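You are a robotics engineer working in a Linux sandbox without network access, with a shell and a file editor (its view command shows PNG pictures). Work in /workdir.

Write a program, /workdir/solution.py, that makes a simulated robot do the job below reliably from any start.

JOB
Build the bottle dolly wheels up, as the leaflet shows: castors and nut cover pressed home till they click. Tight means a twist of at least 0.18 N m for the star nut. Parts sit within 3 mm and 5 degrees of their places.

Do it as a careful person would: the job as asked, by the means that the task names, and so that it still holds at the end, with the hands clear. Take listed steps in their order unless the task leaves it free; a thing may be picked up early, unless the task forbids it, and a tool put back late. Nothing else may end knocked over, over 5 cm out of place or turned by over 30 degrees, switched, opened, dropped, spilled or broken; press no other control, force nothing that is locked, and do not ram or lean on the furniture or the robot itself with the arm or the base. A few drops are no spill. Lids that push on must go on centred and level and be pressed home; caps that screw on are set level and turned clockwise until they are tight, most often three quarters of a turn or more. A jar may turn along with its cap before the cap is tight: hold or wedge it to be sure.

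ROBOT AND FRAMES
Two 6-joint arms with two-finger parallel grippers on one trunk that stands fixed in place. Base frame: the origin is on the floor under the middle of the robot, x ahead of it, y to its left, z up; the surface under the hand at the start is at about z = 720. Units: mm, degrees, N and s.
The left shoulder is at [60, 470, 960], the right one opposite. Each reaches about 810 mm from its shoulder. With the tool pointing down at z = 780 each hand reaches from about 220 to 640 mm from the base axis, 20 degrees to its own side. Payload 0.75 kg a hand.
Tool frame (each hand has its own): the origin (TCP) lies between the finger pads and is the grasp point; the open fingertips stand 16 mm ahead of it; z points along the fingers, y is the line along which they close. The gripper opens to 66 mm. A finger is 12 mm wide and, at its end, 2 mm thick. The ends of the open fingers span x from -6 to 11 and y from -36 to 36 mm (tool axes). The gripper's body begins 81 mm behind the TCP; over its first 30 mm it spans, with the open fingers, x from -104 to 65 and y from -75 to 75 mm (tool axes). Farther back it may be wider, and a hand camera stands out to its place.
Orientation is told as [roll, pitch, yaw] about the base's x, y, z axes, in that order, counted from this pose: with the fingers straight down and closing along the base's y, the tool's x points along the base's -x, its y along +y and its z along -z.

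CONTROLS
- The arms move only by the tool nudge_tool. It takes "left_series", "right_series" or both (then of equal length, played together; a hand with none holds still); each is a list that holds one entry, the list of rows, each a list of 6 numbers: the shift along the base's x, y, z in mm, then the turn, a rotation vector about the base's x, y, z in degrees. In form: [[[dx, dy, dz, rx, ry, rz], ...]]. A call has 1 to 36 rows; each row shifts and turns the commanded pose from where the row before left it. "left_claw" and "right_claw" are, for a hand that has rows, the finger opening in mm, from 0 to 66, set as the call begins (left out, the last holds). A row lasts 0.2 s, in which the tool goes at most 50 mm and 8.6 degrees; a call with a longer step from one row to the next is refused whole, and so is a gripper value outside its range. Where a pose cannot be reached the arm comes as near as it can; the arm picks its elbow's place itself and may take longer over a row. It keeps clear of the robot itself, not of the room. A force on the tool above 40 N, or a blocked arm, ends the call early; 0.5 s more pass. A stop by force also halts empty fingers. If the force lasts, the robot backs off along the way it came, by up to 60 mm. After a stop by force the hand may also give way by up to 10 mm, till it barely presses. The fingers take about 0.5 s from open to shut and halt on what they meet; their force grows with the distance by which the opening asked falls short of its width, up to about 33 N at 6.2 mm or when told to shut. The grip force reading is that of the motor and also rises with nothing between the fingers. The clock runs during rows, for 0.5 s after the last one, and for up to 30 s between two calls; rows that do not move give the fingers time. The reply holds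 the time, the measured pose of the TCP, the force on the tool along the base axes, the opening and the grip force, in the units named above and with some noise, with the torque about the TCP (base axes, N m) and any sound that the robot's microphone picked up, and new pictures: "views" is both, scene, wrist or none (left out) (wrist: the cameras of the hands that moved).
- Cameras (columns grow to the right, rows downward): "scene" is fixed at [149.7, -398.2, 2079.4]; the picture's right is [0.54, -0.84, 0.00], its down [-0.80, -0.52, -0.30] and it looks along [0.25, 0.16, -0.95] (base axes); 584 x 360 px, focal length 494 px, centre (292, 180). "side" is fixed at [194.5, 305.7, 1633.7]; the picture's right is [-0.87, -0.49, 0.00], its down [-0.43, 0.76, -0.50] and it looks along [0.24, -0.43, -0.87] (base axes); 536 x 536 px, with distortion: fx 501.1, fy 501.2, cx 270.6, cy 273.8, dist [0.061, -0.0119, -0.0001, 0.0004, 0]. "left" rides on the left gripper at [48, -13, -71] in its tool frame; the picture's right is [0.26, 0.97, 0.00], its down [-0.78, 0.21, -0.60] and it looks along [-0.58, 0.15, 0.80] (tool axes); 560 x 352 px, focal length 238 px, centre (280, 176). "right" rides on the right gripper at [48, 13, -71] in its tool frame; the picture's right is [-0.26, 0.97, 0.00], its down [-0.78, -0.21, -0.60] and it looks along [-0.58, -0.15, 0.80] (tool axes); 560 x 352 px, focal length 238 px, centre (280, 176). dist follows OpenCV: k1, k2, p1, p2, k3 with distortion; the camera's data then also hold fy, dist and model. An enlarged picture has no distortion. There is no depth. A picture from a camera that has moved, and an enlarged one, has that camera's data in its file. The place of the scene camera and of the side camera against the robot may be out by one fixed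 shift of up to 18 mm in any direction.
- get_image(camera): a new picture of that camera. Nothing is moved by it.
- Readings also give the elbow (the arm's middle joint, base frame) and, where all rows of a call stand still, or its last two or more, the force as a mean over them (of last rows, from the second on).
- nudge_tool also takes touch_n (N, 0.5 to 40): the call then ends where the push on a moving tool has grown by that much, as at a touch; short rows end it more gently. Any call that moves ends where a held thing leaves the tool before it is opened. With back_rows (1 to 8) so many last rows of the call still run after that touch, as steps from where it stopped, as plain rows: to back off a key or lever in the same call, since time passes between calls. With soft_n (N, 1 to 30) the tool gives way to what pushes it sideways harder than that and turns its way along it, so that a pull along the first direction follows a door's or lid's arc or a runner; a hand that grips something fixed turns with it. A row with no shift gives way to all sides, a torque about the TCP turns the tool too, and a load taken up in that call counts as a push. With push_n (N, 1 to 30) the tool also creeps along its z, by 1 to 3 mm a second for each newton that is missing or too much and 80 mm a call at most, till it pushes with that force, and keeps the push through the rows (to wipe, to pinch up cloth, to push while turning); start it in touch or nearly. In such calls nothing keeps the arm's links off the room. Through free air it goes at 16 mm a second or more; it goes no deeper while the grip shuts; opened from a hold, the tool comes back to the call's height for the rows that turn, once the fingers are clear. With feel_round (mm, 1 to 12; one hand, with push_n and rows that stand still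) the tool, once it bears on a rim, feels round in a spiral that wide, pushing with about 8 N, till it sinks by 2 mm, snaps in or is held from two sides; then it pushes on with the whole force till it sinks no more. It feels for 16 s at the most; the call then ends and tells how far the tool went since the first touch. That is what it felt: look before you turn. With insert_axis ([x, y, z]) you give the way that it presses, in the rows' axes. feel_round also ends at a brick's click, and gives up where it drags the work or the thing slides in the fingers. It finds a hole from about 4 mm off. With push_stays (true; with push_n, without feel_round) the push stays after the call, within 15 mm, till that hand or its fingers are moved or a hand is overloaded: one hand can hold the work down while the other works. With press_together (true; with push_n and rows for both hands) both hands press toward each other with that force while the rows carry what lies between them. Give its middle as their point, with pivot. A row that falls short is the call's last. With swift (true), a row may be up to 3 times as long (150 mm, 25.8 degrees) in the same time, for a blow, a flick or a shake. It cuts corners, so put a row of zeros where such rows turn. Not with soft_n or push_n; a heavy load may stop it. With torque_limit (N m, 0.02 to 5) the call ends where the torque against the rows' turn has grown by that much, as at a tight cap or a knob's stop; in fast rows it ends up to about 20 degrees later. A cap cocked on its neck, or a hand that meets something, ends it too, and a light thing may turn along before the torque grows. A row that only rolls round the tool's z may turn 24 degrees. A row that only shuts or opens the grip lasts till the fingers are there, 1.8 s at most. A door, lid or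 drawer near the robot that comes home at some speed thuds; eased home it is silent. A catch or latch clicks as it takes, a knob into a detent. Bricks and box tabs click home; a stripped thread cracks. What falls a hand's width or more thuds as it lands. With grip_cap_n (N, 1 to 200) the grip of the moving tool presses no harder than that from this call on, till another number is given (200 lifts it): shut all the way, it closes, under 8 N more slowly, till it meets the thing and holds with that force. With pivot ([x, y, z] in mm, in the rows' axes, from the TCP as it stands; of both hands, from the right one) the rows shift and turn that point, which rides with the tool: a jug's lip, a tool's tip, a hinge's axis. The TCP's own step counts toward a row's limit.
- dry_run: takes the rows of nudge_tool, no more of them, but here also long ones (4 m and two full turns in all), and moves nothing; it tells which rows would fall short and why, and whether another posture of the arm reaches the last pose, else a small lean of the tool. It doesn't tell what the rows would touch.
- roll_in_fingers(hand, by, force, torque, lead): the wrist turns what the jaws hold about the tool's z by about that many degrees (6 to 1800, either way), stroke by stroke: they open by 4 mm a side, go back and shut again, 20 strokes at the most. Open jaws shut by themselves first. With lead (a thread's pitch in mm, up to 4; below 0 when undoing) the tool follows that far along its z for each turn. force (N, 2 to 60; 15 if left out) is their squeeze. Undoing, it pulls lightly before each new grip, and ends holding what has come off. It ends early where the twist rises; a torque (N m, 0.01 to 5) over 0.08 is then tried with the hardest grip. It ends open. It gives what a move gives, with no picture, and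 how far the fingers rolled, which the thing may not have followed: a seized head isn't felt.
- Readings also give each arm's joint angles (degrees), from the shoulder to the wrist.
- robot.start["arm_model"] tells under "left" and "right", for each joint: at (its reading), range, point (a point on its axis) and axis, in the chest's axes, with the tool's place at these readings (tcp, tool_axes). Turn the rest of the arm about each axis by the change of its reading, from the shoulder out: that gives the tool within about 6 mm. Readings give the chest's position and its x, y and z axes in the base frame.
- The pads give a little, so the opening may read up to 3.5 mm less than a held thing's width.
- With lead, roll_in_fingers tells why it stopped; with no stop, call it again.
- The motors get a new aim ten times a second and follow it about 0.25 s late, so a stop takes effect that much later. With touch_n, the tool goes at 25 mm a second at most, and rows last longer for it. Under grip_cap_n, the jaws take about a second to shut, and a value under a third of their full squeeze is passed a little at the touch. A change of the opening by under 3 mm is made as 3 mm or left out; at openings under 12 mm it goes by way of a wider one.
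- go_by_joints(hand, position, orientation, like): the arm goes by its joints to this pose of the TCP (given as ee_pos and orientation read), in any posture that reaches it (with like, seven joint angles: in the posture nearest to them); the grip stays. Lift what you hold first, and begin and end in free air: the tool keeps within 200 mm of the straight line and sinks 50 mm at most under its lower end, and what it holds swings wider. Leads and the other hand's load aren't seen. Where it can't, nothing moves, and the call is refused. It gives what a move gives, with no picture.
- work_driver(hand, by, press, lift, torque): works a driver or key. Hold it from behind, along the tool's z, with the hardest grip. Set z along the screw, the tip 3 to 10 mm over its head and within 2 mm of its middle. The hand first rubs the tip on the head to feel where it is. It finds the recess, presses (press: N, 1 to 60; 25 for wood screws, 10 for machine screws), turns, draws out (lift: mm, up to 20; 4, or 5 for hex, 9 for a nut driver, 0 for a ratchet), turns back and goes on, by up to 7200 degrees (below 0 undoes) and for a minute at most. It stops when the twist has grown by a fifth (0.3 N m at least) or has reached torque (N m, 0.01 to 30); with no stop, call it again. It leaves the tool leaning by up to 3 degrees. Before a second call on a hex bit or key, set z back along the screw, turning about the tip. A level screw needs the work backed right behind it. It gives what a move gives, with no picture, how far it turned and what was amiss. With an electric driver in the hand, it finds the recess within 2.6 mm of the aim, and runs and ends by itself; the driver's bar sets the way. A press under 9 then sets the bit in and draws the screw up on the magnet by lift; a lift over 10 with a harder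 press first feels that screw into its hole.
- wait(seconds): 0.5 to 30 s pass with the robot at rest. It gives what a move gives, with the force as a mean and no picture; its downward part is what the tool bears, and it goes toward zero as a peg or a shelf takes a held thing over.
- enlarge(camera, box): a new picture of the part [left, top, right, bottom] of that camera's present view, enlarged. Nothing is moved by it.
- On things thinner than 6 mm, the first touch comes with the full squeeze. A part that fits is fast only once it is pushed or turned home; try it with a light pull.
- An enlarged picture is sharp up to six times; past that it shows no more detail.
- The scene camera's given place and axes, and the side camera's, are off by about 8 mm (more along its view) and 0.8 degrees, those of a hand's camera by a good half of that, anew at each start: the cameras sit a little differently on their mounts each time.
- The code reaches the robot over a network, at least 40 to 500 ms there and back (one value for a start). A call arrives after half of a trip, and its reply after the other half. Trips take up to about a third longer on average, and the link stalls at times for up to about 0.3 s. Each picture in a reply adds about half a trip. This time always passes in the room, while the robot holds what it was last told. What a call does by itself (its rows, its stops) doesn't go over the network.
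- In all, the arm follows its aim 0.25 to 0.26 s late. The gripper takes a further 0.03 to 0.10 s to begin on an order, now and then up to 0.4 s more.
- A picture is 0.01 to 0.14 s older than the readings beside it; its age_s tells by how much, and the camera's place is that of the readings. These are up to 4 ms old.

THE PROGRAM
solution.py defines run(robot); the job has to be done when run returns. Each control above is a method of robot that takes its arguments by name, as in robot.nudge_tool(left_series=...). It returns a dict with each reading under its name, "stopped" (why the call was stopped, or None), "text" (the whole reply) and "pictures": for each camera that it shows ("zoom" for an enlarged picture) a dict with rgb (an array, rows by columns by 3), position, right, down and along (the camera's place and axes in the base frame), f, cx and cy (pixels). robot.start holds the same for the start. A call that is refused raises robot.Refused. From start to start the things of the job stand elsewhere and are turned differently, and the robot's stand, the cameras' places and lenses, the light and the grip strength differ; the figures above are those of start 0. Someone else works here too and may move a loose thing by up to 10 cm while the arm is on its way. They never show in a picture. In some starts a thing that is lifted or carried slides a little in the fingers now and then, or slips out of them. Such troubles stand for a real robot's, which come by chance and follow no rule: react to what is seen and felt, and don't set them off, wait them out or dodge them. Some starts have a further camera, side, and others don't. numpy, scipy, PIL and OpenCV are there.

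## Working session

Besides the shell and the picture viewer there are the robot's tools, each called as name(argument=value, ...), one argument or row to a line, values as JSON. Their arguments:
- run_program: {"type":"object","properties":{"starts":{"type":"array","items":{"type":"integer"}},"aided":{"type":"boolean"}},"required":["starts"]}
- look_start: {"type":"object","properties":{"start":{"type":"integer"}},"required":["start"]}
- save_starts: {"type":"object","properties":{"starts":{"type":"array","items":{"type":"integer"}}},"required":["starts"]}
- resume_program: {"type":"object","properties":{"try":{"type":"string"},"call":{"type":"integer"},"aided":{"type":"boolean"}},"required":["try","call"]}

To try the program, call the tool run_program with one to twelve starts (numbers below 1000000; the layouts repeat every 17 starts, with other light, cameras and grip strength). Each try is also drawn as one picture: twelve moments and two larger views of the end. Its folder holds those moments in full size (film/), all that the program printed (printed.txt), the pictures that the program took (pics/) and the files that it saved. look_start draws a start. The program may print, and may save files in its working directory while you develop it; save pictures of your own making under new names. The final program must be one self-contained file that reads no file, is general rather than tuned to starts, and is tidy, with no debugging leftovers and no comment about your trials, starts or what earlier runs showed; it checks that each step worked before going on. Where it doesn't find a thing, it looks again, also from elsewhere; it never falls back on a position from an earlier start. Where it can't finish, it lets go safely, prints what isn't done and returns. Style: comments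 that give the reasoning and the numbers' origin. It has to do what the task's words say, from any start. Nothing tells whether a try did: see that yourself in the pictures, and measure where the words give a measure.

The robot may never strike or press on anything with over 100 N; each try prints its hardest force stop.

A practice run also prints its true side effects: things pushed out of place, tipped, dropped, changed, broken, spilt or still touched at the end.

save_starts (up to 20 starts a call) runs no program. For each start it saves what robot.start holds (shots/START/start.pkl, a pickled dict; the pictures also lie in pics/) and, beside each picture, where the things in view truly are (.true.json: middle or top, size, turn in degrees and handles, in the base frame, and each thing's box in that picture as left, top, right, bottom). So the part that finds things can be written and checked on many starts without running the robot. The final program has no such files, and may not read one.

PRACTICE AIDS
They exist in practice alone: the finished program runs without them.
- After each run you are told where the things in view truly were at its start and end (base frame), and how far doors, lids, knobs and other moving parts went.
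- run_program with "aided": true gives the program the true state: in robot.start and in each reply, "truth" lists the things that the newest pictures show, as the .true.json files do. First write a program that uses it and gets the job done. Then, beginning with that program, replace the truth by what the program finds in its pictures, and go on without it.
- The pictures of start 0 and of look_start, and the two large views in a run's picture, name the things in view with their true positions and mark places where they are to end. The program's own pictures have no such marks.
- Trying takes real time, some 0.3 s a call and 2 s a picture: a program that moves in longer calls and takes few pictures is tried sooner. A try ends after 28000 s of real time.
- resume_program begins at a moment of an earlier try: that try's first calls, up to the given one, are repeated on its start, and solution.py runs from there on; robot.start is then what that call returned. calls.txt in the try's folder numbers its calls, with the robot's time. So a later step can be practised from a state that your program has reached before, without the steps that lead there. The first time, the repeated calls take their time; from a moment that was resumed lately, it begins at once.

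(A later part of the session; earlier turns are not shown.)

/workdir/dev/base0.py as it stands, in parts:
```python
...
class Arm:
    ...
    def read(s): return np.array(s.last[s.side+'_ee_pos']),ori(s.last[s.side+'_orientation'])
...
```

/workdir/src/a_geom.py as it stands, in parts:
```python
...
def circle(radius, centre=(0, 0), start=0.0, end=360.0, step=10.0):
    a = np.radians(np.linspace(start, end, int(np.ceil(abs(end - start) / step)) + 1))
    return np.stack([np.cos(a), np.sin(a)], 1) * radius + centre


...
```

```bash
cd /workdir; cat src/a_geom.py src/b_shape.py; cat dev/fit0.py; cat dev/ex1.py
```

```text
import itertools

import cv2
import numpy as np
from scipy.spatial import ConvexHull
from scipy.spatial.transform import Rotation

# ---------------------------------------------------------------------------------------------
# Geometry. Poses are 4 x 4 matrices, lengths mm, angles degrees.
# ---------------------------------------------------------------------------------------------

UP = np.array([0.0, 0.0, 1.0])
DOWN_AXES = np.diag([-1.0, 1.0, -1.0])  # the tool's axes at orientation [0, 0, 0]


def unit(v):
    v = np.asarray(v, float)
    return v / np.maximum(np.linalg.norm(v, axis=-1, keepdims=True), 1e-12)


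def rot(vector):
    return Rotation.from_rotvec(np.asarray(vector, float), degrees=True).as_matrix()


def rotvec(matrix):
    return Rotation.from_matrix(matrix).as_rotvec(degrees=True)


def about(axis, angle):
    """Rotation about the x, y or z axis (0, 1, 2); the angle may be an array."""
    angle = np.radians(np.asarray(angle, float))
    i, j = (axis + 1) % 3, (axis + 2) % 3
    m = np.zeros(angle.shape + (3, 3))
    m[..., axis, axis] = 1
    m[..., i, i] = m[..., j, j] = np.cos(angle)
    m[..., j, i] = np.sin(angle)
    m[..., i, j] = -np.sin(angle)
    return m


def rx(angle):
    return about(0, angle)


def ry(angle):
    return about(1, angle)


def rz(angle):
    return about(2, angle)


def pose(position=(0, 0, 0), axes=None):
    position = np.asarray(position, float)
    axes = np.eye(3) if axes is None else np.asarray(axes)
    t = np.zeros(np.broadcast_shapes(position.shape[:-1], axes.shape[:-2]) + (4, 4))
    t[..., :3, :3], t[..., :3, 3], t[..., 3, 3] = axes, position, 1
    return t


def inv(t):
    back = np.swapaxes(t[..., :3, :3], -1, -2)
    return pose(-(back @ t[..., :3, 3:])[..., 0], back)


def place(t, points):
    return np.asarray(points, float) @ t[:3, :3].T + t[:3, 3]


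def shifted(t, shift):
    return pose(shift) @ t


def turned(t, vector, centre):
    """The pose t, turned by a rotation vector about a point."""
    return pose(centre, rot(vector)) @ pose(-np.asarray(centre, float)) @ t


def heading(v):
    return np.degrees(np.arctan2(v[..., 1], v[..., 0]))


def wrap(angle, period=360.0):
    return (angle + period / 2) % period - period / 2


def angle_between(a, b):
    return np.degrees(np.arccos(np.clip(np.sum(unit(a) * unit(b), -1), -1, 1)))


def swing(a, b):
    """The smallest rotation vector that takes direction a to direction b."""
    return unit(np.cross(a, b)) * angle_between(a, b)


def circle(radius, centre=(0, 0), start=0.0, end=360.0, step=10.0):
    a = np.radians(np.linspace(start, end, int(np.ceil(abs(end - start) / step)) + 1))
    return np.stack([np.cos(a), np.sin(a)], 1) * radius + centre


def prism(outline, low, high):
    return np.vstack([np.c_[outline, np.full(len(outline), float(z))] for z in (low, high)])


def lathe(profile, centre=(0, 0), step=10.0):
    """Corners of a body of revolution about z from its (radius, height) pairs."""
    return np.vstack([prism(circle(r, centre, step=step)[:-1], z, z) for r, z in profile])


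def box(x, y, z):
    return np.array(list(itertools.product(x, y, z)), float)


# ---------------------------------------------------------------------------------------------
# Shapes: unions of convex solids, with samples along the edges that a picture can show.
# ---------------------------------------------------------------------------------------------

class Shape:
    """A part's model. Each solid is (corners, colour); each hole is (centre, radius) of a rim
    in a face that looks along z, or with a third entry, along that direction."""

    def __init__(self, solids, holes=(), spacing=1.5):
        self.corners, self.planes, self.colours = [], [], []
        edges, skin = [], []
        for corners, colour in solids:
            hull = ConvexHull(np.unique(np.round(corners, 6), axis=0))
            self.corners.append(hull.points[hull.vertices])
            self.planes.append(np.unique(np.round(hull.equations, 5), axis=0))
            self.colours.append(colour)
            edges += self._hull_edges(hull)
            skin.append(self._hull_skin(hull, 2 * spacing))
        for centre, radius, *facing in holes:
            normal = np.array(facing[0], float) if facing else UP
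            axes = rot(swing(UP, normal)) if normal[2] > -0.99 else rx(180)
            rim = np.c_[circle(radius), np.zeros(37)] @ axes.T + centre
            edges += [(a, b, normal, normal, True) for a, b in zip(rim, rim[1:])]
        self._sample_edges(edges, spacing)
        self.skin, self.skin_normals = (np.vstack(c) for c in zip(*skin))
        self.skin_colours = np.repeat(self.colours, [len(s[0]) for s in skin])
        outer = self.depth(self.skin + 0.2 * self.skin_normals) < 0
        self.skin, self.skin_normals = self.skin[outer], self.skin_normals[outer]
        self.skin_colours = self.skin_colours[outer]
        every = np.vstack(self.corners)
        self.hull = every[ConvexHull(every).vertices]
        self.centre = (every.min(0) + every.max(0)) / 2
        self.radius = np.linalg.norm(every - self.centre, axis=1).max()

    @staticmethod
    def _hull_edges(hull):
        """Edges as (end, end, normal, normal, sharp). A soft edge shows only as an outline."""
        found = []
        for face, others in enumerate(hull.neighbors):
            for opposite, other in enumerate(others):
                n1, n2 = hull.equations[face, :3], hull.equations[other, :3]
                if other > face and n1 @ n2 < 0.9999:
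                    a, b = hull.points[np.delete(hull.simplices[face], opposite)]
                    found.append((a, b, n1, n2, n1 @ n2 < 0.8))
        return found

    @staticmethod
    def _hull_skin(hull, spacing):
        """Points spread evenly over the surface, with their normals."""
        a, b, c = np.moveaxis(hull.points[hull.simplices], 1, 0)
        area = np.cumsum(np.linalg.norm(np.cross(b - a, c - a), axis=1) / 2)
        k = np.arange(int(area[-1] / spacing ** 2) + 1) + 0.5
        face = np.searchsorted(area, k / len(k) * area[-1])
        u, v = np.sqrt(k * 0.7548776662 % 1)[:, None], (k * 0.5698402910 % 1)[:, None]
        return a[face] * (1 - u) + (b[face] * (1 - v) + c[face] * v) * u, hull.equations[face, :3]

    def _sample_edges(self, edges, spacing):
        a, b, n1, n2, sharp = (np.array(c) for c in zip(*edges))
        length = np.linalg.norm(b - a, axis=1)
        count = np.maximum(1, np.round(length / spacing).astype(int))
        e = np.repeat(np.arange(len(a)), count)
        part = np.concatenate([(np.arange(n) + 0.5) / n for n in count])[:, None]
        points = a[e] + (b - a)[e] * part
        # Drop what is buried, and seams where two solids are flush: there, material fills half
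        # of a small ring round the edge.
        across = np.cross(unit(b - a), n1)[e]
        ring = circle(0.3, start=15, end=345, step=30)
        filled = sum(self.depth(points + u * n1[e] + v * across) > 0 for u, v in ring)
        keep = (filled < len(ring)) & ~(sharp[e] & (filled == len(ring) // 2) & (n1 != n2).any(1)[e])
        e = e[keep]
        self.points, self.tangents = points[keep], unit(b - a)[e]
        self.normals, self.sharp = np.stack([n1[e], n2[e]]), sharp[e]
        self.lengths = (length / count)[e]

    def depth(self, points):
        """How far each point lies inside the shape (below 0: about how far outside)."""
        return np.max([-(points @ p[:, :3].T + p[:, 3]).max(1) for p in self.planes], 0)

    def hides(self, eye, points, swell=-0.15):
        """Whether the shape, grown by swell, lies between the eye and each point."""
        hidden = np.zeros(len(points), bool)
        rays = eye - points
        for corners, planes in zip(self.corners, self.planes):
            middle = corners.mean(0)
            size = np.linalg.norm(corners - middle, axis=1).max() + max(swell, 0)
            off = np.linalg.norm(np.cross(middle - points, unit(rays)), axis=1)
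            near = np.flatnonzero(~hidden & (off < size))
            height = points[near] @ planes[:, :3].T + planes[:, 3] - swell
            slope = rays[near] @ planes[:, :3].T
            cut = -height / np.where(np.abs(slope) < 1e-9, 1e-9, slope)
            enters = np.where(slope < -1e-9, cut, 0).max(1, initial=0)
            leaves = np.where(slope >= -1e-9, cut, 1).min(1, initial=1)
            hidden[near] = enters < leaves
        return hidden

    def visible_edges(self, eye):
        front = np.sum(self.normals * unit(eye - self.points), 2) > 0.02
        seen = np.flatnonzero(np.where(self.sharp, front.any(0), front[0] != front[1]))
        return seen[~self.hides(eye, self.points[seen])]

    def visible_skin(self, eye):
        seen = np.flatnonzero(np.sum(self.skin_normals * unit(eye - self.skin), 1) > 0.25)
        return seen[~self.hides(eye, self.skin[seen])]
# offline: measuring the parts
exec(open('/workdir/src/a_geom.py').read()); exec(open('/workdir/src/b_shape.py').read())
class Pic:
    def __init__(s,p):
        s.rgb=p['rgb']; C=np.array([p['right'],p['down'],p['along']]).T
        U,_,V=np.linalg.svd(C); s.T=pose(p['position'],U@V); s.f=p['f']; s.c=np.array([p['cx'],p['cy']])-0.5
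        s.img=cv2.GaussianBlur(np.log(s.rgb.astype(np.float32)+25),(0,0),0.8)
        s.h,s.w=s.rgb.shape[:2]
    def px(s,P): return P[...,:2]/P[...,2:]*s.f+s.c
def lines(pic,shape,T,R):
    M=inv(pic.T)@T; i=shape.visible_edges(inv(M)[:3,3])
    P=place(M,shape.points[i]); u=pic.px(P); t=unit(pic.px(P+0.1*shape.tangents[i]@M[:3,:3].T)-u)
    ok=(u>3).all(1)&(u[:,0]<pic.w-4)&(u[:,1]<pic.h-4); i,P,u,t=i[ok],P[ok],u[ok],t[ok]
    n=t[:,::-1]*[1,-1]; d=np.arange(-R-2,R+3)
    prof=0
    for k in(-1.5,0,1.5):
        g=(u[:,None]+d[None,:,None]*n[:,None]+k*t[:,None]).astype(np.float32)
        prof=prof+cv2.remap(pic.img,g[...,0],g[...,1],cv2.INTER_LINEAR,borderMode=cv2.BORDER_REPLICATE)/3
    g=np.linalg.norm(prof[:,2:]-prof[:,:-2],axis=2)/2
    a,b,c=g[:,:-2],g[:,1:-1],g[:,2:]
    pk=(b>a)&(b>=c); off=d[2:-2]+np.where(pk,0.5*(a-c)/np.minimum(a-2*b+c,-1e-9),0)
    s=pk*b**2/(b**2+0.03**2)
    return i,P,u,n,off,s
def jac(pic,P,n,c):
    z=P[:,2:]; g=pic.f/z*np.c_[n,-(n*P[:,:2]/z).sum(1)]
    return np.c_[g,np.cross(P-c,g)*np.pi/180]
def fit(pic,shape,T,sched=(10,6,4,2.5,1.5,1.0),prior=(30,30,30,8,8,8)):
    for sg in sched:
        i,P,u,n,off,s=lines(pic,shape,T,int(2.5*sg+2))
        c=place(inv(pic.T)@T,shape.centre); J=jac(pic,P,n,c); x=np.zeros(6)
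        for it in range(6):
            w=s*np.exp(-0.5*((off-(J@x)[:,None])/sg)**2); W=w.sum(1); tg=(w*off).sum(1)/(W+1e-9); W=W/(W+0.3)*shape.lengths[i]
            x=np.linalg.solve(J.T@(J*W[:,None])/sg**2/10+np.diag(1/np.array(prior,float)**2),J.T@(W*tg)/sg**2/10)
        R=pic.T[:3,:3]; cw=place(T,shape.centre); T=shifted(turned(T,R@x[3:],cw),R@x[:3])
    w=(s*np.exp(-0.5*((off-(J@x)[:,None])/1.2)**2)).max(1)
    return T,np.average(w,weights=shape.lengths[i])
def multi(pic,shape,T,span=25,step=8,yaws=(0,),**kw):
    best=None
    for yw in yaws:
      T1=T@pose((0,0,0),rz(yw))
      M=inv(pic.T)@T1; i=shape.visible_edges(inv(M)[:3,3]); P=place(M,shape.points[i]); u=pic.px(P); t=unit(pic.px(P+0.1*shape.tangents[i]@M[:3,:3].T)-u)
      im=cv2.GaussianBlur(pic.img,(0,0),1.0); gx=cv2.Sobel(im,-1,1,0)/8; gy=cv2.Sobel(im,-1,0,1)/8
      A=(gx*gx-gy*gy).sum(2); B=2*(gx*gy).sum(2); N=(gx*gx+gy*gy).sum(2)+0.02**2
      A=cv2.GaussianBlur(A/N,(0,0),3); B=cv2.GaussianBlur(B/N,(0,0),3)
      z=P[:,2].mean(); r=np.arange(-span,span+1,1.5)*pic.f/z; S=np.stack(np.meshgrid(r,r),-1).reshape(-1,1,2)
      g=(u[None]+S).astype(np.float32)
      sc=(cv2.remap(A,g[...,0],g[...,1],1)*(t[:,1]**2-t[:,0]**2)-cv2.remap(B,g[...,0],g[...,1],1)*2*t[:,0]*t[:,1]).mean(1)
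      for rep in range(3):
        k=sc.argmax(); sh=S[k,0]; sc[np.linalg.norm(S[:,0]-sh,axis=1)<5*pic.f/z]=-9
        c=place(M,shape.centre); c2=np.r_[(pic.px(c)+sh-pic.c)/pic.f,1]
        T2=pic.T@turned(M,swing(c,c2),np.zeros(3))
        out=fit(pic,shape,T2,**kw)
        if best is None or out[1]>best[1]: best=out
    return best
def draw(pic,shape,T,sc=1,col=(255,0,0),im=None):
    if im is None: im=cv2.resize(pic.rgb,None,fx=sc,fy=sc,interpolation=cv2.INTER_CUBIC)
    M=inv(pic.T)@T; i=shape.visible_edges(inv(M)[:3,3])
    for u in (pic.px(place(M,shape.points[i]))+.5)*sc-.5:
        if abs(u).max()<5000: cv2.circle(im,tuple(np.round(u*16).astype(int)),10,col,-1,cv2.LINE_AA,4)
    return im
def sheet(ims,cols,fn='/workdir/view/a.png'):
    H=max(i.shape[0] for i in ims); W=max(i.shape[1] for i in ims)
    M=np.zeros(((len(ims)+cols-1)//cols*H,cols*W,3),np.uint8)
    for k,im in enumerate(ims): M[k//cols*H:k//cols*H+im.shape[0],k%cols*W:k%cols*W+im.shape[1]]=im
    cv2.imwrite(fn,M[...,::-1])
def dims(make,par,obs,free,rounds=4,sg=1.5):
    """bundle: shared dimensions, own pose per picture. A dimension's effect is found by nearest edge samples."""
    from scipy.spatial import cKDTree
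    par=dict(par)
    for rd in range(rounds):
        sh=make(**par); alt={k:make(**{**par,k:par[k]+0.15}) for k in free}
        H=np.eye(len(free))*0.3; g=np.zeros(len(free)); scs=[]
        mv={}
        for k,a in alt.items():
            d,j=cKDTree(np.c_[a.points,a.normals.sum(0)*2]).query(np.c_[sh.points,sh.normals.sum(0)*2]); v=a.points[j]-sh.points
            v-=a.tangents[j]*(v*a.tangents[j]).sum(1)[:,None]; v[np.linalg.norm(v,axis=1)>0.5]=0; mv[k]=v/0.15
        for o in obs:
            pic=o[0]; o[1],s_=fit(pic,sh,o[1],sched=(3,2,1.5)); scs.append(s_); T=o[1]
            i,P,u,n,off,s=lines(pic,sh,T,8); M=inv(pic.T)@T
            J=jac(pic,P,n,place(M,sh.centre)); D=np.stack([(J[:,:3]*(mv[k][i]@M[:3,:3].T)).sum(1) for k in free],1)
            w=s*np.exp(-0.5*(off/sg)**2); W=w.sum(1); tg=(w*off).sum(1)/(W+1e-9); W=W/(W+0.3)
            Q=np.linalg.solve(J.T@(J*W[:,None])+np.eye(6)*1e-2,J.T@(np.c_[D,tg]*W[:,None])); E=np.c_[D,tg]-J@Q
            H+=E[:,:-1].T@(E[:,:-1]*W[:,None]); g+=E[:,:-1].T@(W*E[:,-1])
        x=np.clip(np.linalg.solve(H,g),-1,1)
        for k,v in zip(free,x): par[k]+=v
    print('score',np.round(scs,2)); print({k:(round(float(par[k]),2),round(float(e),2)) for k,e in zip(free,np.sqrt(np.diag(np.linalg.inv(H))))})
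    return par
def mk_hub(R=62,fl=6,hw=16,wz=24,pr=4,pR=40,pz=24,br=16,bz=26,sr=6,sz=51):
    S=[(lathe([(R,0),(R,fl)],step=6),'grey'),(lathe([(br,fl),(br,bz)]),'grey'),(lathe([(sr,bz),(sr,sz)],step=15),'grey')]
    a=np.degrees(np.arcsin(hw/R))
    for k in range(5):
        M=pose(axes=rz(72*k))
        S.append((place(M,prism(np.vstack([circle(R,start=a,end=72-a,step=6),circle(hw/np.sin(np.radians(36)),start=36,end=36)]),fl,wz)),'grey'))
        S.append((place(M,lathe([(pr,fl),(pr,pz)],(pR,0),step=20)),'grey'))
    return Shape(S)
def mk_arm(L=128,hw=15,z0=6,z1=26,px=-47,pr=4.6,sx=49,sr=5.5,cr=7):
    out=np.vstack([circle(hw,(L/2-hw,0),-90,90),[(-L/2,hw),(-L/2,-hw)]])
    return Shape([(prism(out,z0,z1),'blue'),(lathe([(hw,0),(hw,z0)],(L/2-hw,0)),'blue')],[((px,0,z1),pr),((sx,0,z1),cr)])
def mk_plate(R=52,t=4,br=17,bz=15,hr=7):
    return Shape([(lathe([(R,0),(R,t)],step=6),'grey'),(lathe([(br,t),(br,bz)]),'grey')],[((0,0,bz),hr)])
def mk_cover(R=14,h=11,R2=14):
    return Shape([(lathe([(R,0),(R2,h)]),'yellow')],spacing=1)
def mk_nut(R=23,fz=2,ro=22,ri=17,tz=15,kr=6,kz=21,tw=2.0):
    S=[(lathe([(R,0),(R,fz)]),'dark'),(lathe([(kr,tz),(kr,kz)],step=15),'dark')]
    for k in range(6):
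        c=ri*np.cos(np.radians(30)); s=ri/2
        S.append((place(pose(axes=rz(60*k)),prism(np.array([(0,0),(c,s),(ro,tw),(ro,-tw),(c,-s)]),fz,tz)),'dark'))
    return Shape(S,spacing=1)
SIDE=pose(axes=rx(90))  # prism z -> -y, outline y -> z
def mk_castor(sr=4.5,sl=17,cr=11,cz=22,x0=-10,x1=12,bz=25,hw=13,iw=11,wx=10,wz=52,er=10,wr=20,ww=9,wb=4,yr=13,ex=8,ez=50,ar=3,cv=1.0):
    S=[(lathe([(sr-1,0),(sr,1.5),(sr,sl)],step=20),'steel'),(lathe([(cr,sl),(cr,cz)],step=15),'steel')]
    out=np.vstack([circle(er,(ex,ez),0,180,15),[(x0,cz),(x1,cz)]])
    S+=[(place(SIDE,prism(out,s*iw,s*hw)),'dark') for s in(1,-1)]
    S.append((box((x0,x1),(-iw,iw),(cz,bz)),'dark'))
    a=np.radians([0,22,45,68,90]); prof=[(wr-wb+wb*np.cos(t),s*(ww-wb+wb*np.sin(t))) for t in a for s in(1,-1)]
    S.append((place(SIDE,lathe(prof,(wx,wz))),'tyre'))
    return Shape(S,[((wx,s*ww,wz),yr,(0,s,0)) for s in(1,-1)]+[((wx,s*hw,wz),ar,(0,s,0)) for s in(1,-1)],spacing=1)
import pickle,time
LOG=[]; MOV=[]; VERB=0
def shoulder(side): return np.array([60.,470 if side=='left' else -470,960])
def fk(side,q):
    A=rz(q[0])@ry(q[1]); e=shoulder(side)+A@[60,0,300]
    B=A@ry(q[2]); w=e+B@[0,0,300]
    R=B@rz(q[3])@ry(q[4])@rz(q[5])
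    return pose(w+R[:,2]*199.7,R)
def ik(side,T):
    p,R=T[:3,3],T[:3,:3]
    w=np.array(p)-R[:,2]*199.7-shoulder(side)
    a=np.degrees(np.arctan2(w[1],w[0])); r=np.hypot(w[0],w[1]); D=np.hypot(r,w[2]); L=np.hypot(60,300)
    cb=(D*D-L*L-300**2)/(2*L*300)
    if abs(cb)>1: return None
    bend=np.arccos(cb)
    up=np.arctan2(r,w[2])-np.arctan2(300*np.sin(bend),L+300*np.cos(bend))
    off=np.arctan2(60,300)
    b=np.degrees(up-off); c=np.degrees(bend+off)
    M=(rz(a)@ry(b+c)).T@R
    e=np.degrees(np.arccos(np.clip(M[2,2],-1,1)))
    d=np.degrees(np.arctan2(M[1,2],M[0,2])); f=np.degrees(np.arctan2(M[2,1],-M[2,0]))
    return np.array([a,b,c,d,e,f])
def okq(q): return q is not None and -40<q[1]<64 and q[2]>30 and q[2]<150 and abs(q[3])<90 and 18<q[4]<115 and abs(q[5])<160
def rpose(r,side): return pose(r[side+'_ee_pos'],Rotation.from_euler('xyz',r[side+'_orientation'],degrees=True).as_matrix()@DOWN_AXES)
HAND=np.array([(0,36,16),(0,-36,16),(-104,0,-81),(65,75,-81),(65,-75,-81),(80,30,-60),(-30,75,-81),(-30,-75,-81)],float)
class Arm:
    def __init__(s,robot,side):
        s.r=robot; s.side=side; s.last=robot.start; s.c=ik(side,rpose(s.last,side))
        p=robot.start['pictures'][side]; s.mount=inv(rpose(s.last,side))@pose(p['position'],np.array([p['right'],p['down'],p['along']]).T)
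    def T(s): return rpose(s.last,s.side)
    def q(s): return ik(s.side,s.T())
    def path(s,qs,claw=None,still=0,**kw):
        Ts=[fk(s.side,s.c)]+[fk(s.side,q) for q in qs]
        rows=[list(map(float,np.r_[b[:3,3]-a[:3,3],rotvec(b[:3,:3]@a[:3,:3].T)])) for a,b in zip(Ts,Ts[1:])]+[[0.]*6]*still
        a={s.side+'_series':[rows]}
        if claw is not None: a[s.side+'_claw']=claw
        s.last=r=s.r.nudge_tool(**a,**kw); s.c=np.array(qs[-1])
        MOV.append(dict(side=s.side,qs=np.array(qs),still=still,r={k:v for k,v in r.items() if k not in('pictures','text','truth')}))
        if VERB: print('t%.1f'%r['t'],s.side,'c',s.c.round(1),'e',(s.q()-s.c).round(2),'F',r[s.side+'_wrist_force'],r[s.side+'_moment'],r[s.side+'_grip_width'],r['stopped'] or '')
        return r
    def goq(s,q,**kw):
        for n in range(1,30):
            qs=[s.c+(q-s.c)*(k+1)/n for k in range(n)]; Ts=[fk(s.side,s.c)]+[fk(s.side,x) for x in qs]
            if all(np.linalg.norm(b[:3,3]-a[:3,3])<40 and np.linalg.norm(rotvec(b[:3,:3]@a[:3,:3].T))<8 for a,b in zip(Ts,Ts[1:])): break
        else:
            s.goq((s.c+q)/2); return s.goq(q,**kw)
        return s.path(qs,**kw)
    def clear(s,q,z=800): return all(place(fk(s.side,s.c+(q-s.c)*k),HAND)[:,2].min()>z for k in np.linspace(0.1,1,10))
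    def go(s,T,**kw): return s.goq(ik(s.side,T),**kw)
    def zoom(s,tag,pt,rad):
        v=place(inv(s.T()@s.mount),pt); u=238.2*v[:2]/v[2]+[280,176]; h=min(175,rad*238.2/v[2]*np.linalg.norm(v)/v[2]); w=h*560/352
        u=np.clip(u,[w,h],[560-w,352-h])
        r=s.r.enlarge(camera=s.side,box=[float(u[0]-w),float(u[1]-h),float(u[0]+w),float(u[1]+h)])
        LOG.append((tag,dict(pic=r['pictures']['zoom'],T=s.T(),q=s.q(),c=s.c.copy(),side=s.side,truth=r.get('truth'),mov=len(MOV)-1,pt=np.array(pt),mount=s.mount)))
        return r
def dump(): pickle.dump(LOG,open('log.pkl','wb')); pickle.dump(MOV,open('mov.pkl','wb'))
def truth(robot,name):
    r=robot.get_image(camera='scene'); return [t for t in r['truth'] if t['name']==name]
def randview(A,rng,pt,dmin,dmax,z=805):
    for _ in range(3000):
        R=rz(rng.uniform(-180,180))@ry(rng.uniform(-50,30))@rx(rng.uniform(-25,25))@DOWN_AXES; d=rng.uniform(dmin,dmax)
        T=pose(np.array(pt)-R@[-0.15*d,0,d],R); q=ik(A.side,T)
        if okq(q) and A.clear(q,z): return q
```

```bash
cd /workdir; cat solution.py | tail -60; ls shots/0 shots/0/pics; cat shots/0/pics/*scene.true.json | head -c 3000; cat dev/mont.py dev/logmont.py
```

```text
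HAND=np.array([(0,36,16),(0,-36,16),(-104,0,-81),(65,75,-81),(65,-75,-81),(80,30,-60),(-30,75,-81),(-30,-75,-81)],float)
class Arm:
    def __init__(s,robot,side):
        s.r=robot; s.side=side; s.last=robot.start; s.c=ik(side,rpose(s.last,side))
        p=robot.start['pictures'][side]; s.mount=inv(rpose(s.last,side))@pose(p['position'],np.array([p['right'],p['down'],p['along']]).T)
    def T(s): return rpose(s.last,s.side)
    def q(s): return ik(s.side,s.T())
    def path(s,qs,claw=None,still=0,**kw):
        Ts=[fk(s.side,s.c)]+[fk(s.side,q) for q in qs]
        rows=[list(map(float,np.r_[b[:3,3]-a[:3,3],rotvec(b[:3,:3]@a[:3,:3].T)])) for a,b in zip(Ts,Ts[1:])]+[[0.]*6]*still
        a={s.side+'_series':[rows]}
        if claw is not None: a[s.side+'_claw']=claw
        s.last=r=s.r.nudge_tool(**a,**kw); s.c=np.array(qs[-1])
        MOV.append(dict(side=s.side,qs=np.array(qs),still=still,r={k:v for k,v in r.items() if k not in('pictures','text','truth')}))
        if VERB: print('t%.1f'%r['t'],s.side,'c',s.c.round(1),'e',(s.q()-s.c).round(2),'F',r[s.side+'_wrist_force'],r[s.side+'_moment'],r[s.side+'_grip_width'],r['stopped'] or '')
        return r
    def goq(s,q,**kw):
        for n in range(1,30):
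            qs=[s.c+(q-s.c)*(k+1)/n for k in range(n)]; Ts=[fk(s.side,s.c)]+[fk(s.side,x) for x in qs]
            if all(np.linalg.norm(b[:3,3]-a[:3,3])<40 and np.linalg.norm(rotvec(b[:3,:3]@a[:3,:3].T))<8 for a,b in zip(Ts,Ts[1:])): break
        else:
            s.goq((s.c+q)/2); return s.goq(q,**kw)
        return s.path(qs,**kw)
    def clear(s,q,z=800): return all(place(fk(s.side,s.c+(q-s.c)*k),HAND)[:,2].min()>z for k in np.linspace(0.1,1,10))
    def go(s,T,**kw): return s.goq(ik(s.side,T),**kw)
    def zoom(s,tag,pt,rad):
        v=place(inv(s.T()@s.mount),pt); u=238.2*v[:2]/v[2]+[280,176]; h=min(175,rad*238.2/v[2]*np.linalg.norm(v)/v[2]); w=h*560/352
        u=np.clip(u,[w,h],[560-w,352-h])
        r=s.r.enlarge(camera=s.side,box=[float(u[0]-w),float(u[1]-h),float(u[0]+w),float(u[1]+h)])
        LOG.append((tag,dict(pic=r['pictures']['zoom'],T=s.T(),q=s.q(),c=s.c.copy(),side=s.side,truth=r.get('truth'),mov=len(MOV)-1,pt=np.array(pt),mount=s.mount)))
        return r
def dump(): pickle.dump(LOG,open('log.pkl','wb')); pickle.dump(MOV,open('mov.pkl','wb'))
def truth(robot,name):
    r=robot.get_image(camera='scene'); return [t for t in r['truth'] if t['name']==name]
def randview(A,rng,pt,dmin,dmax,z=805):
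    for _ in range(3000):
        R=rz(rng.uniform(-180,180))@ry(rng.uniform(-50,30))@rx(rng.uniform(-25,25))@DOWN_AXES; d=rng.uniform(dmin,dmax)
        T=pose(np.array(pt)-R@[-0.15*d,0,d],R); q=ik(A.side,T)
        if okq(q) and A.clear(q,z): return q
def run(robot):
    rng=np.random.default_rng(1)
    R=Arm(robot,'right'); L=Arm(robot,'left')
    for A in (R,L):
        sg=1 if A.side=='left' else -1
        T=pose([300,480*sg,1000],DOWN_AXES)
        A.last=r=robot.go_by_joints(hand=A.side,position=[300,480*sg,1000],orientation=[0,0,0]); A.c=ik(A.side,T)

    for A in (R,L):
        sg=1 if A.side=='left' else -1
        for k in range(30):
            q=randview(A,rng,[rng.uniform(250,600),sg*rng.uniform(0,450),740],80,160)
            if q is None: continue
            A.goq(q,still=5)
        q0=ik(A.side,pose([450,sg*100,820],rz(-sg*45)@ry(-12)@DOWN_AXES))
        A.goq(q0,still=3)
        for j in range(6):
            for d in [.15]*9+[-.15]*13+[.15]*4 if A is R else []:
                A.path([A.c+d*np.eye(6)[j]],still=0)
        A.go(pose([300,480*sg,1000],DOWN_AXES))
    dump()
shots/0:
pics
start.pkl

shots/0/pics:
000_left.json
000_left.png
000_left.true.json
000_right.json
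000_right.png
000_right.true.json
000_scene.json
000_scene.png
000_scene.true.json
000_side.json
000_side.png
000_side.true.json
{"time_s": 0.0, "things": [{"name": "dolly hub", "centre": [528.0, -112.0, 745.0], "size": [124.0, 124.0, 51.0], "yaw": -108.0, "tilt": 0, "foot_top_z": [720.0, 771.0], "box": [260, 142, 303, 186]}, {"name": "dolly arm", "centre": [408.0, 231.0, 736.0], "size": [128.0, 30.0, 27.0], "yaw": -97.0, "tilt": 3, "foot_top_z": [719.0, 752.0], "box": [141, 116, 178, 150]}, {"name": "dolly arm", "centre": [464.0, 225.0, 736.0], "size": [128.0, 30.0, 27.0], "yaw": -97.0, "tilt": 3, "foot_top_z": [719.0, 752.0], "box": [153, 103, 191, 137]}, {"name": "dolly arm", "centre": [520.0, 218.0, 736.0], "size": [128.0, 30.0, 27.0], "yaw": -97.0, "tilt": 3, "foot_top_z": [719.0, 752.0], "box": [167, 90, 204, 123]}, {"name": "dolly arm", "centre": [575.0, 212.0, 736.0], "size": [128.0, 30.0, 27.0], "yaw": -97.0, "tilt": 3, "foot_top_z": [719.0, 752.0], "box": [180, 77, 217, 110]}, {"name": "dolly arm", "centre": [631.0, 205.0, 736.0], "size": [128.0, 30.0, 27.0], "yaw": -97.0, "tilt": 3, "foot_top_z": [719.0, 752.0], "box": [193, 64, 230, 96]}, {"name": "clamp plate", "centre": [430.0, -355.0, 731.0], "size": [104.0, 104.0, 15.0], "yaw": -90.0, "tilt": 0, "foot_top_z": [724.0, 739.0], "box": [331, 227, 355, 258]}, {"name": "star nut", "centre": [395.0, -455.0, 734.0], "size": [46.0, 46.0, 21.0], "yaw": -90.0, "tilt": 0, "foot_top_z": [724.0, 745.0], "box": [352, 261, 369, 279]}, {"name": "nut cover", "centre": [465.0, -455.0, 729.0], "size": [28.0, 28.0, 11.0], "yaw": -90.0, "tilt": 0, "foot_top_z": [724.0, 735.0], "box": [368, 243, 379, 254]}, {"name": "castor", "centre": [543.0, -333.0, 755.0], "size": [31.0, 28.0, 59.0], "yaw": 0.0, "tilt": 0, "foot_top_z": [726.0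, 785.0], "box": [346, 189, 360, 204]}, {"name": "castor", "centre": [530.0, -545.0, 734.0], "size": [31.0, 28.0, 59.0], "yaw": -107.0, "tilt": 90, "foot_top_z": [720.0, 748.0], "box": [408, 237, 423, 256]}, {"name": "castor", "centre": [543.0, -457.0, 755.0], "size": [31.0, 28.0, 59.0], "yaw": 0.0, "tilt": 0, "foot_top_z": [726.0, 785.0], "box": [383, 214, 400, 230]}, {"name": "castor", "centre": [693.0, -314.0, 734.0], "size": [31.0, 28.0, 59.0], "yaw": -131.0, "tilt": 90, "foot_top_z": [720.0, 748.0], "box": [362, 149, 384, 160]}, {"name": "castor", "centre": [640.0, -463.0, 755.0], "size": [31.0, 28.0, 59.0], "yaw": 155.0, "tilt": 4, "foot_top_z": [725.0, 786.0], "box": [404, 187, 417, 202]}, {"name": "first castor wheel", "centre": [550.0, -333.0, 778.0], "moves": "turns", "axis": [0.0, -1.0, 0.0], "pivot": [550.0, -333.0, 778.0], "now": -0.0, "shut_open": [0.0, 360.0], "box": [347, 187, 360, 202]}, {"name": "third castor wheel", "centre": [550.0, -457.0, 778.0], "moves": "turns", "axis": [0.0, -1.0, 0.0], "pivot": [550.0, -457.0, 778.0], "now": 0.0, "shut_open": [0.0, 360.0], "box": [387, 211, 400, 227]}]}import sys, numpy as np, cv2
out=sys.argv[1]; cols=int(sys.argv[2]); fs=sys.argv[3:]
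sc=1.0
if fs[0].startswith('x'): sc=float(fs[0][1:]); fs=fs[1:]
ims=[]
for f in fs:
    im=cv2.imread(f)
    if sc!=1: im=cv2.resize(im,None,fx=sc,fy=sc,interpolation=cv2.INTER_AREA if sc<1 else cv2.INTER_CUBIC)
    cv2.putText(im,f.split('/')[-1][:-4],(3,14),0,0.5,(0,0,255),1); ims.append(im)
H=max(i.shape[0] for i in ims); W=max(i.shape[1] for i in ims)
rows=(len(ims)+cols-1)//cols
M=np.zeros((rows*H,cols*W,3),np.uint8)
for k,im in enumerate(ims): M[k//cols*H:k//cols*H+im.shape[0],k%cols*W:k%cols*W+im.shape[1]]=im
cv2.imwrite(out,M)
import sys,pickle,numpy as np,cv2
L=pickle.load(open(sys.argv[1]+'/log.pkl','rb')); cols=int(sys.argv[2]); sc=float(sys.argv[3]); idx=eval(sys.argv[4])
ims=[]
for i in idx:
    im=cv2.resize(L[i][1]['pic']['rgb'][...,::-1].copy(),None,fx=sc,fy=sc,interpolation=cv2.INTER_AREA if sc<1 else cv2.INTER_CUBIC); cv2.putText(im,'%d %s'%(i,L[i][0]),(3,14),0,0.5,(0,0,255),1); ims.append(im)
H=max(i.shape[0] for i in ims); W=max(i.shape[1] for i in ims)
M=np.zeros(((len(ims)+cols-1)//cols*H,cols*W,3),np.uint8)
for k,im in enumerate(ims): M[k//cols*H:k//cols*H+im.shape[0],k%cols*W:k%cols*W+im.shape[1]]=im
cv2.imwrite('/workdir/view/a.png',M)
```

View /workdir/start0/pics/000_scene.png

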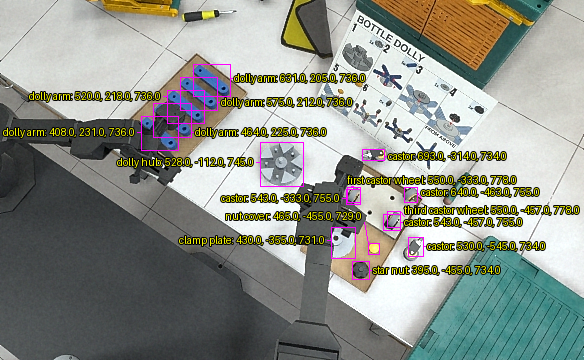

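View /workdir/start0/pics/000_side.png

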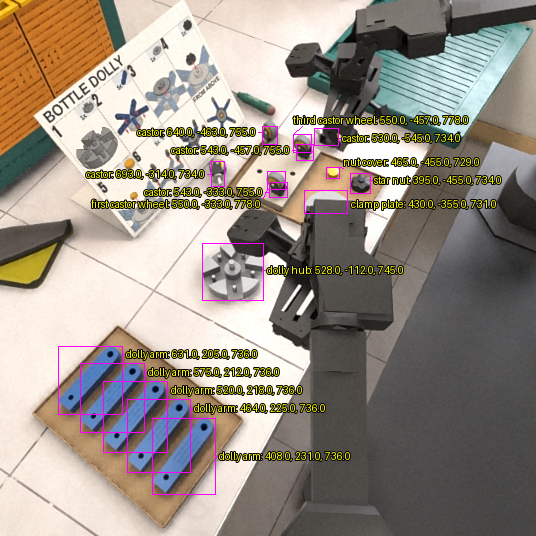

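```bash
cd /workdir; python -c "
import pickle
for s in (2,4,13):
    L=pickle.load(open(f'runs/006_start{s}/log.pkl','rb')); print(s,[(i,t,o.get('castor',{}).get('tilt')) for i,(t,o) in enumerate(L) if 'hub' not in t], L[-1][1]['pic']['rgb'].shape)
"; python dev/logmont.py runs/006_start2 4 0.6 "range(len(L)-20,len(L))"
```

```text
2 [(68, 'castor', 90), (69, 'castor', 90), (70, 'castor', 90), (71, 'castor', 90), (72, 'castor', 0), (73, 'castor', 0), (74, 'castor', 0), (75, 'castor', 0), (76, 'castor', 93), (77, 'castor', 93), (78, 'castor', 93), (79, 'castor', 93), (80, 'castor', 0), (81, 'castor', 0), (82, 'castor', 0), (83, 'castor', 0), (84, 'castor', 0), (85, 'castor', 0), (86, 'castor', 0), (87, 'castor', 0)] (352, 560, 3)
4 [(68, 'castor', 96), (69, 'castor', 96), (70, 'castor', 96), (71, 'castor', 96), (72, 'castor', 0), (73, 'castor', 0), (74, 'castor', 0), (75, 'castor', 0), (76, 'castor', 95), (77, 'castor', 95), (78, 'castor', 95), (79, 'castor', 95), (80, 'castor', 13), (81, 'castor', 13), (82, 'castor', 13), (83, 'castor', 13), (84, 'castor', 94), (85, 'castor', 94), (86, 'castor', 94), (87, 'castor', 94)] (352, 560, 3)
13 [(68, 'castor', 0), (69, 'castor', 0), (70, 'castor', 0), (71, 'castor', 0), (72, 'castor', 90), (73, 'castor', 90), (74, 'castor', 90), (75, 'castor', 90), (76, 'castor', 0), (77, 'castor', 0), (78, 'castor', 0), (79, 'castor', 0), (80, 'castor', 90), (81, 'castor', 90), (82, 'castor', 90), (83, 'castor', 90), (84, 'castor', 95), (85, 'castor', 95), (86, 'castor', 95), (87, 'castor', 95)] (352, 560, 3)
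```

View /workdir/view/a.png

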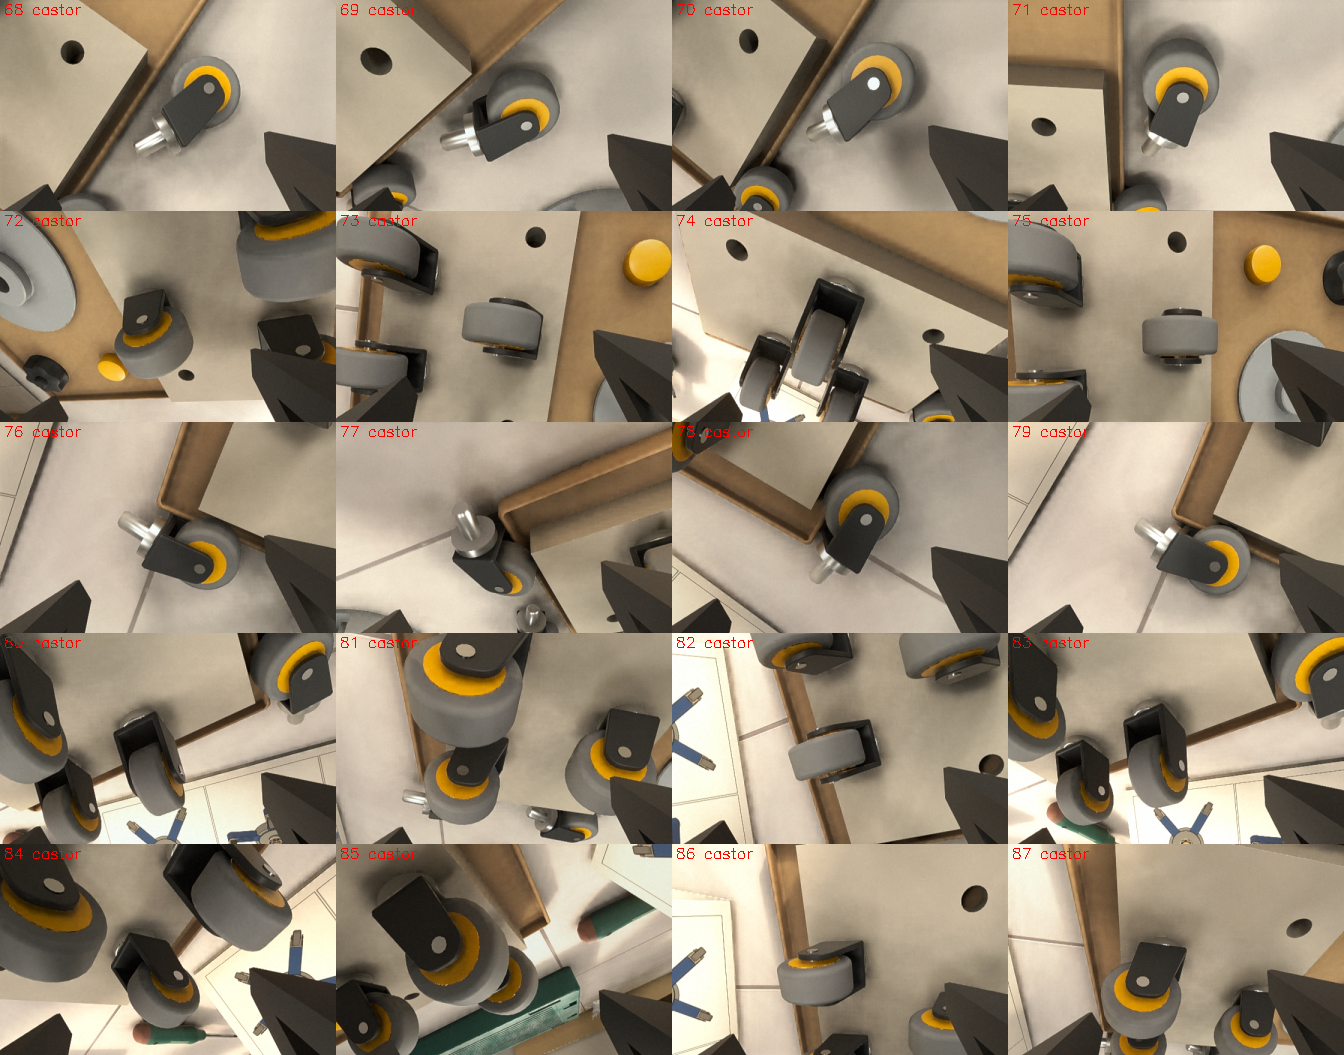

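```bash
cd /workdir; python - <<'E'
import pickle,cv2,numpy as np
L=pickle.load(open('runs/006_start2/log.pkl','rb'))
ims=[]
for i,c in ((68,(320,180)),(70,(310,150)),(79,(310,220)),(77,(260,200)),(73,(280,200)),(74,(250,200))):
    im=L[i][1]['pic']['rgb']; x,y=c; ims.append(cv2.resize(im[y-110:y+110,x-110:x+110],None,fx=2.2,fy=2.2,interpolation=cv2.INTER_CUBIC))
    print(i,L[i][1]['castor'],L[i][1]['pic']['f'])
cv2.imwrite('view/a.png',np.vstack([np.hstack(ims[:3]),np.hstack(ims[3:])])[...,::-1])
E
```

```text
68 {'name': 'castor', 'centre': [388.0, -214.0, 734.0], 'size': [31.0, 28.0, 59.0], 'yaw': -117.0, 'tilt': 90, 'foot_top_z': [720.0, 748.0]} 511.0
70 {'name': 'castor', 'centre': [388.0, -214.0, 734.0], 'size': [31.0, 28.0, 59.0], 'yaw': -117.0, 'tilt': 90, 'foot_top_z': [720.0, 748.0]} 485.8
79 {'name': 'castor', 'centre': [495.0, -225.0, 737.0], 'size': [31.0, 28.0, 59.0], 'yaw': -102.0, 'tilt': 93, 'foot_top_z': [718.0, 756.0]} 494.5
77 {'name': 'castor', 'centre': [495.0, -225.0, 737.0], 'size': [31.0, 28.0, 59.0], 'yaw': -102.0, 'tilt': 93, 'foot_top_z': [718.0, 756.0]} 474.6
73 {'name': 'castor', 'centre': [393.0, -345.0, 755.0], 'size': [31.0, 28.0, 59.0], 'yaw': 0.0, 'tilt': 0, 'foot_top_z': [726.0, 785.0]} 443.5
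74 {'name': 'castor', 'centre': [393.0, -345.0, 755.0], 'size': [31.0, 28.0, 59.0], 'yaw': 0.0, 'tilt': 0, 'foot_top_z': [726.0, 785.0]} 471.6
```

View /workdir/view/a.png

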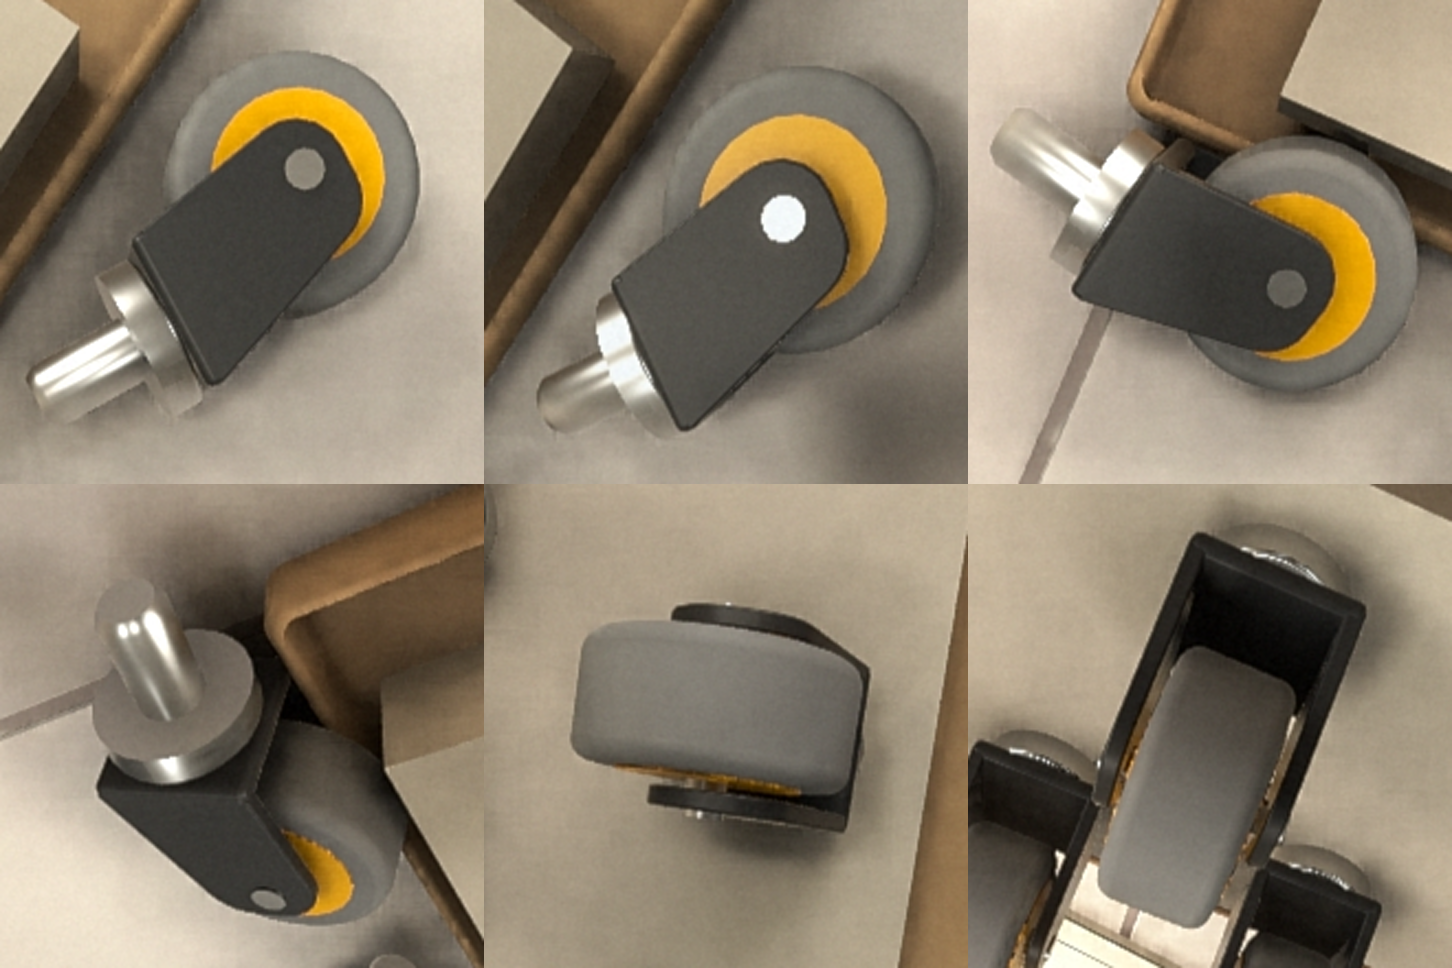

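```bash
cd /workdir; cat > dev/plan.py <<'E'
import pickle,json,cv2,numpy as np,sys
exec(open('src/a_geom.py').read())
def top(s,cam='scene',k=0.42):
    st=pickle.load(open(f'shots/{s}/start.pkl','rb')); p=st['pictures'][cam]
    C=np.array([p['right'],p['down'],p['along']]).T
    ys=np.arange(560,-700,-1/k); xs=np.arange(860,60,-1/k)
    P=np.stack([*np.meshgrid(xs,ys,indexing='ij'),np.full((len(xs),len(ys)),722.)],-1)
    v=(P-p['position'])@C; u=(v[...,:2]/v[...,2:]*p['f']+[p['cx']-.5,p['cy']-.5]).astype(np.float32)
    im=cv2.remap(p['rgb'],u[...,0],u[...,1],cv2.INTER_CUBIC)
    f=lambda x,y:(int((560-y)*k),int((860-x)*k))
    for sy in(470,-470): cv2.circle(im,f(60,sy),int(585*k),(0,160,0),1)
    T=json.load(open(f'shots/{s}/pics/000_scene.true.json'))['things']
    for t in T:
        if t['name']=='dolly hub': cv2.circle(im,f(*t['centre'][:2]),int(152*k),(255,0,0),1)
        if t['name']=='castor': cv2.circle(im,f(*t['centre'][:2]),3,(255,0,255) if t['tilt']>0 else (0,255,255),-1)
    cv2.putText(im,str(s),(3,18),0,0.7,(255,0,0),2)
    return im
ims=[top(s) for s in eval(sys.argv[1])]
while len(ims)%3: ims.append(ims[0]*0)
cv2.imwrite('view/a.png',np.vstack([np.hstack(ims[i:i+3]) for i in range(0,len(ims),3)])[...,::-1])
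E
python dev/plan.py "range(9)"; cp view/a.png view/b.png; python dev/plan.py "range(9,17)"
```

```text
(no output)
```

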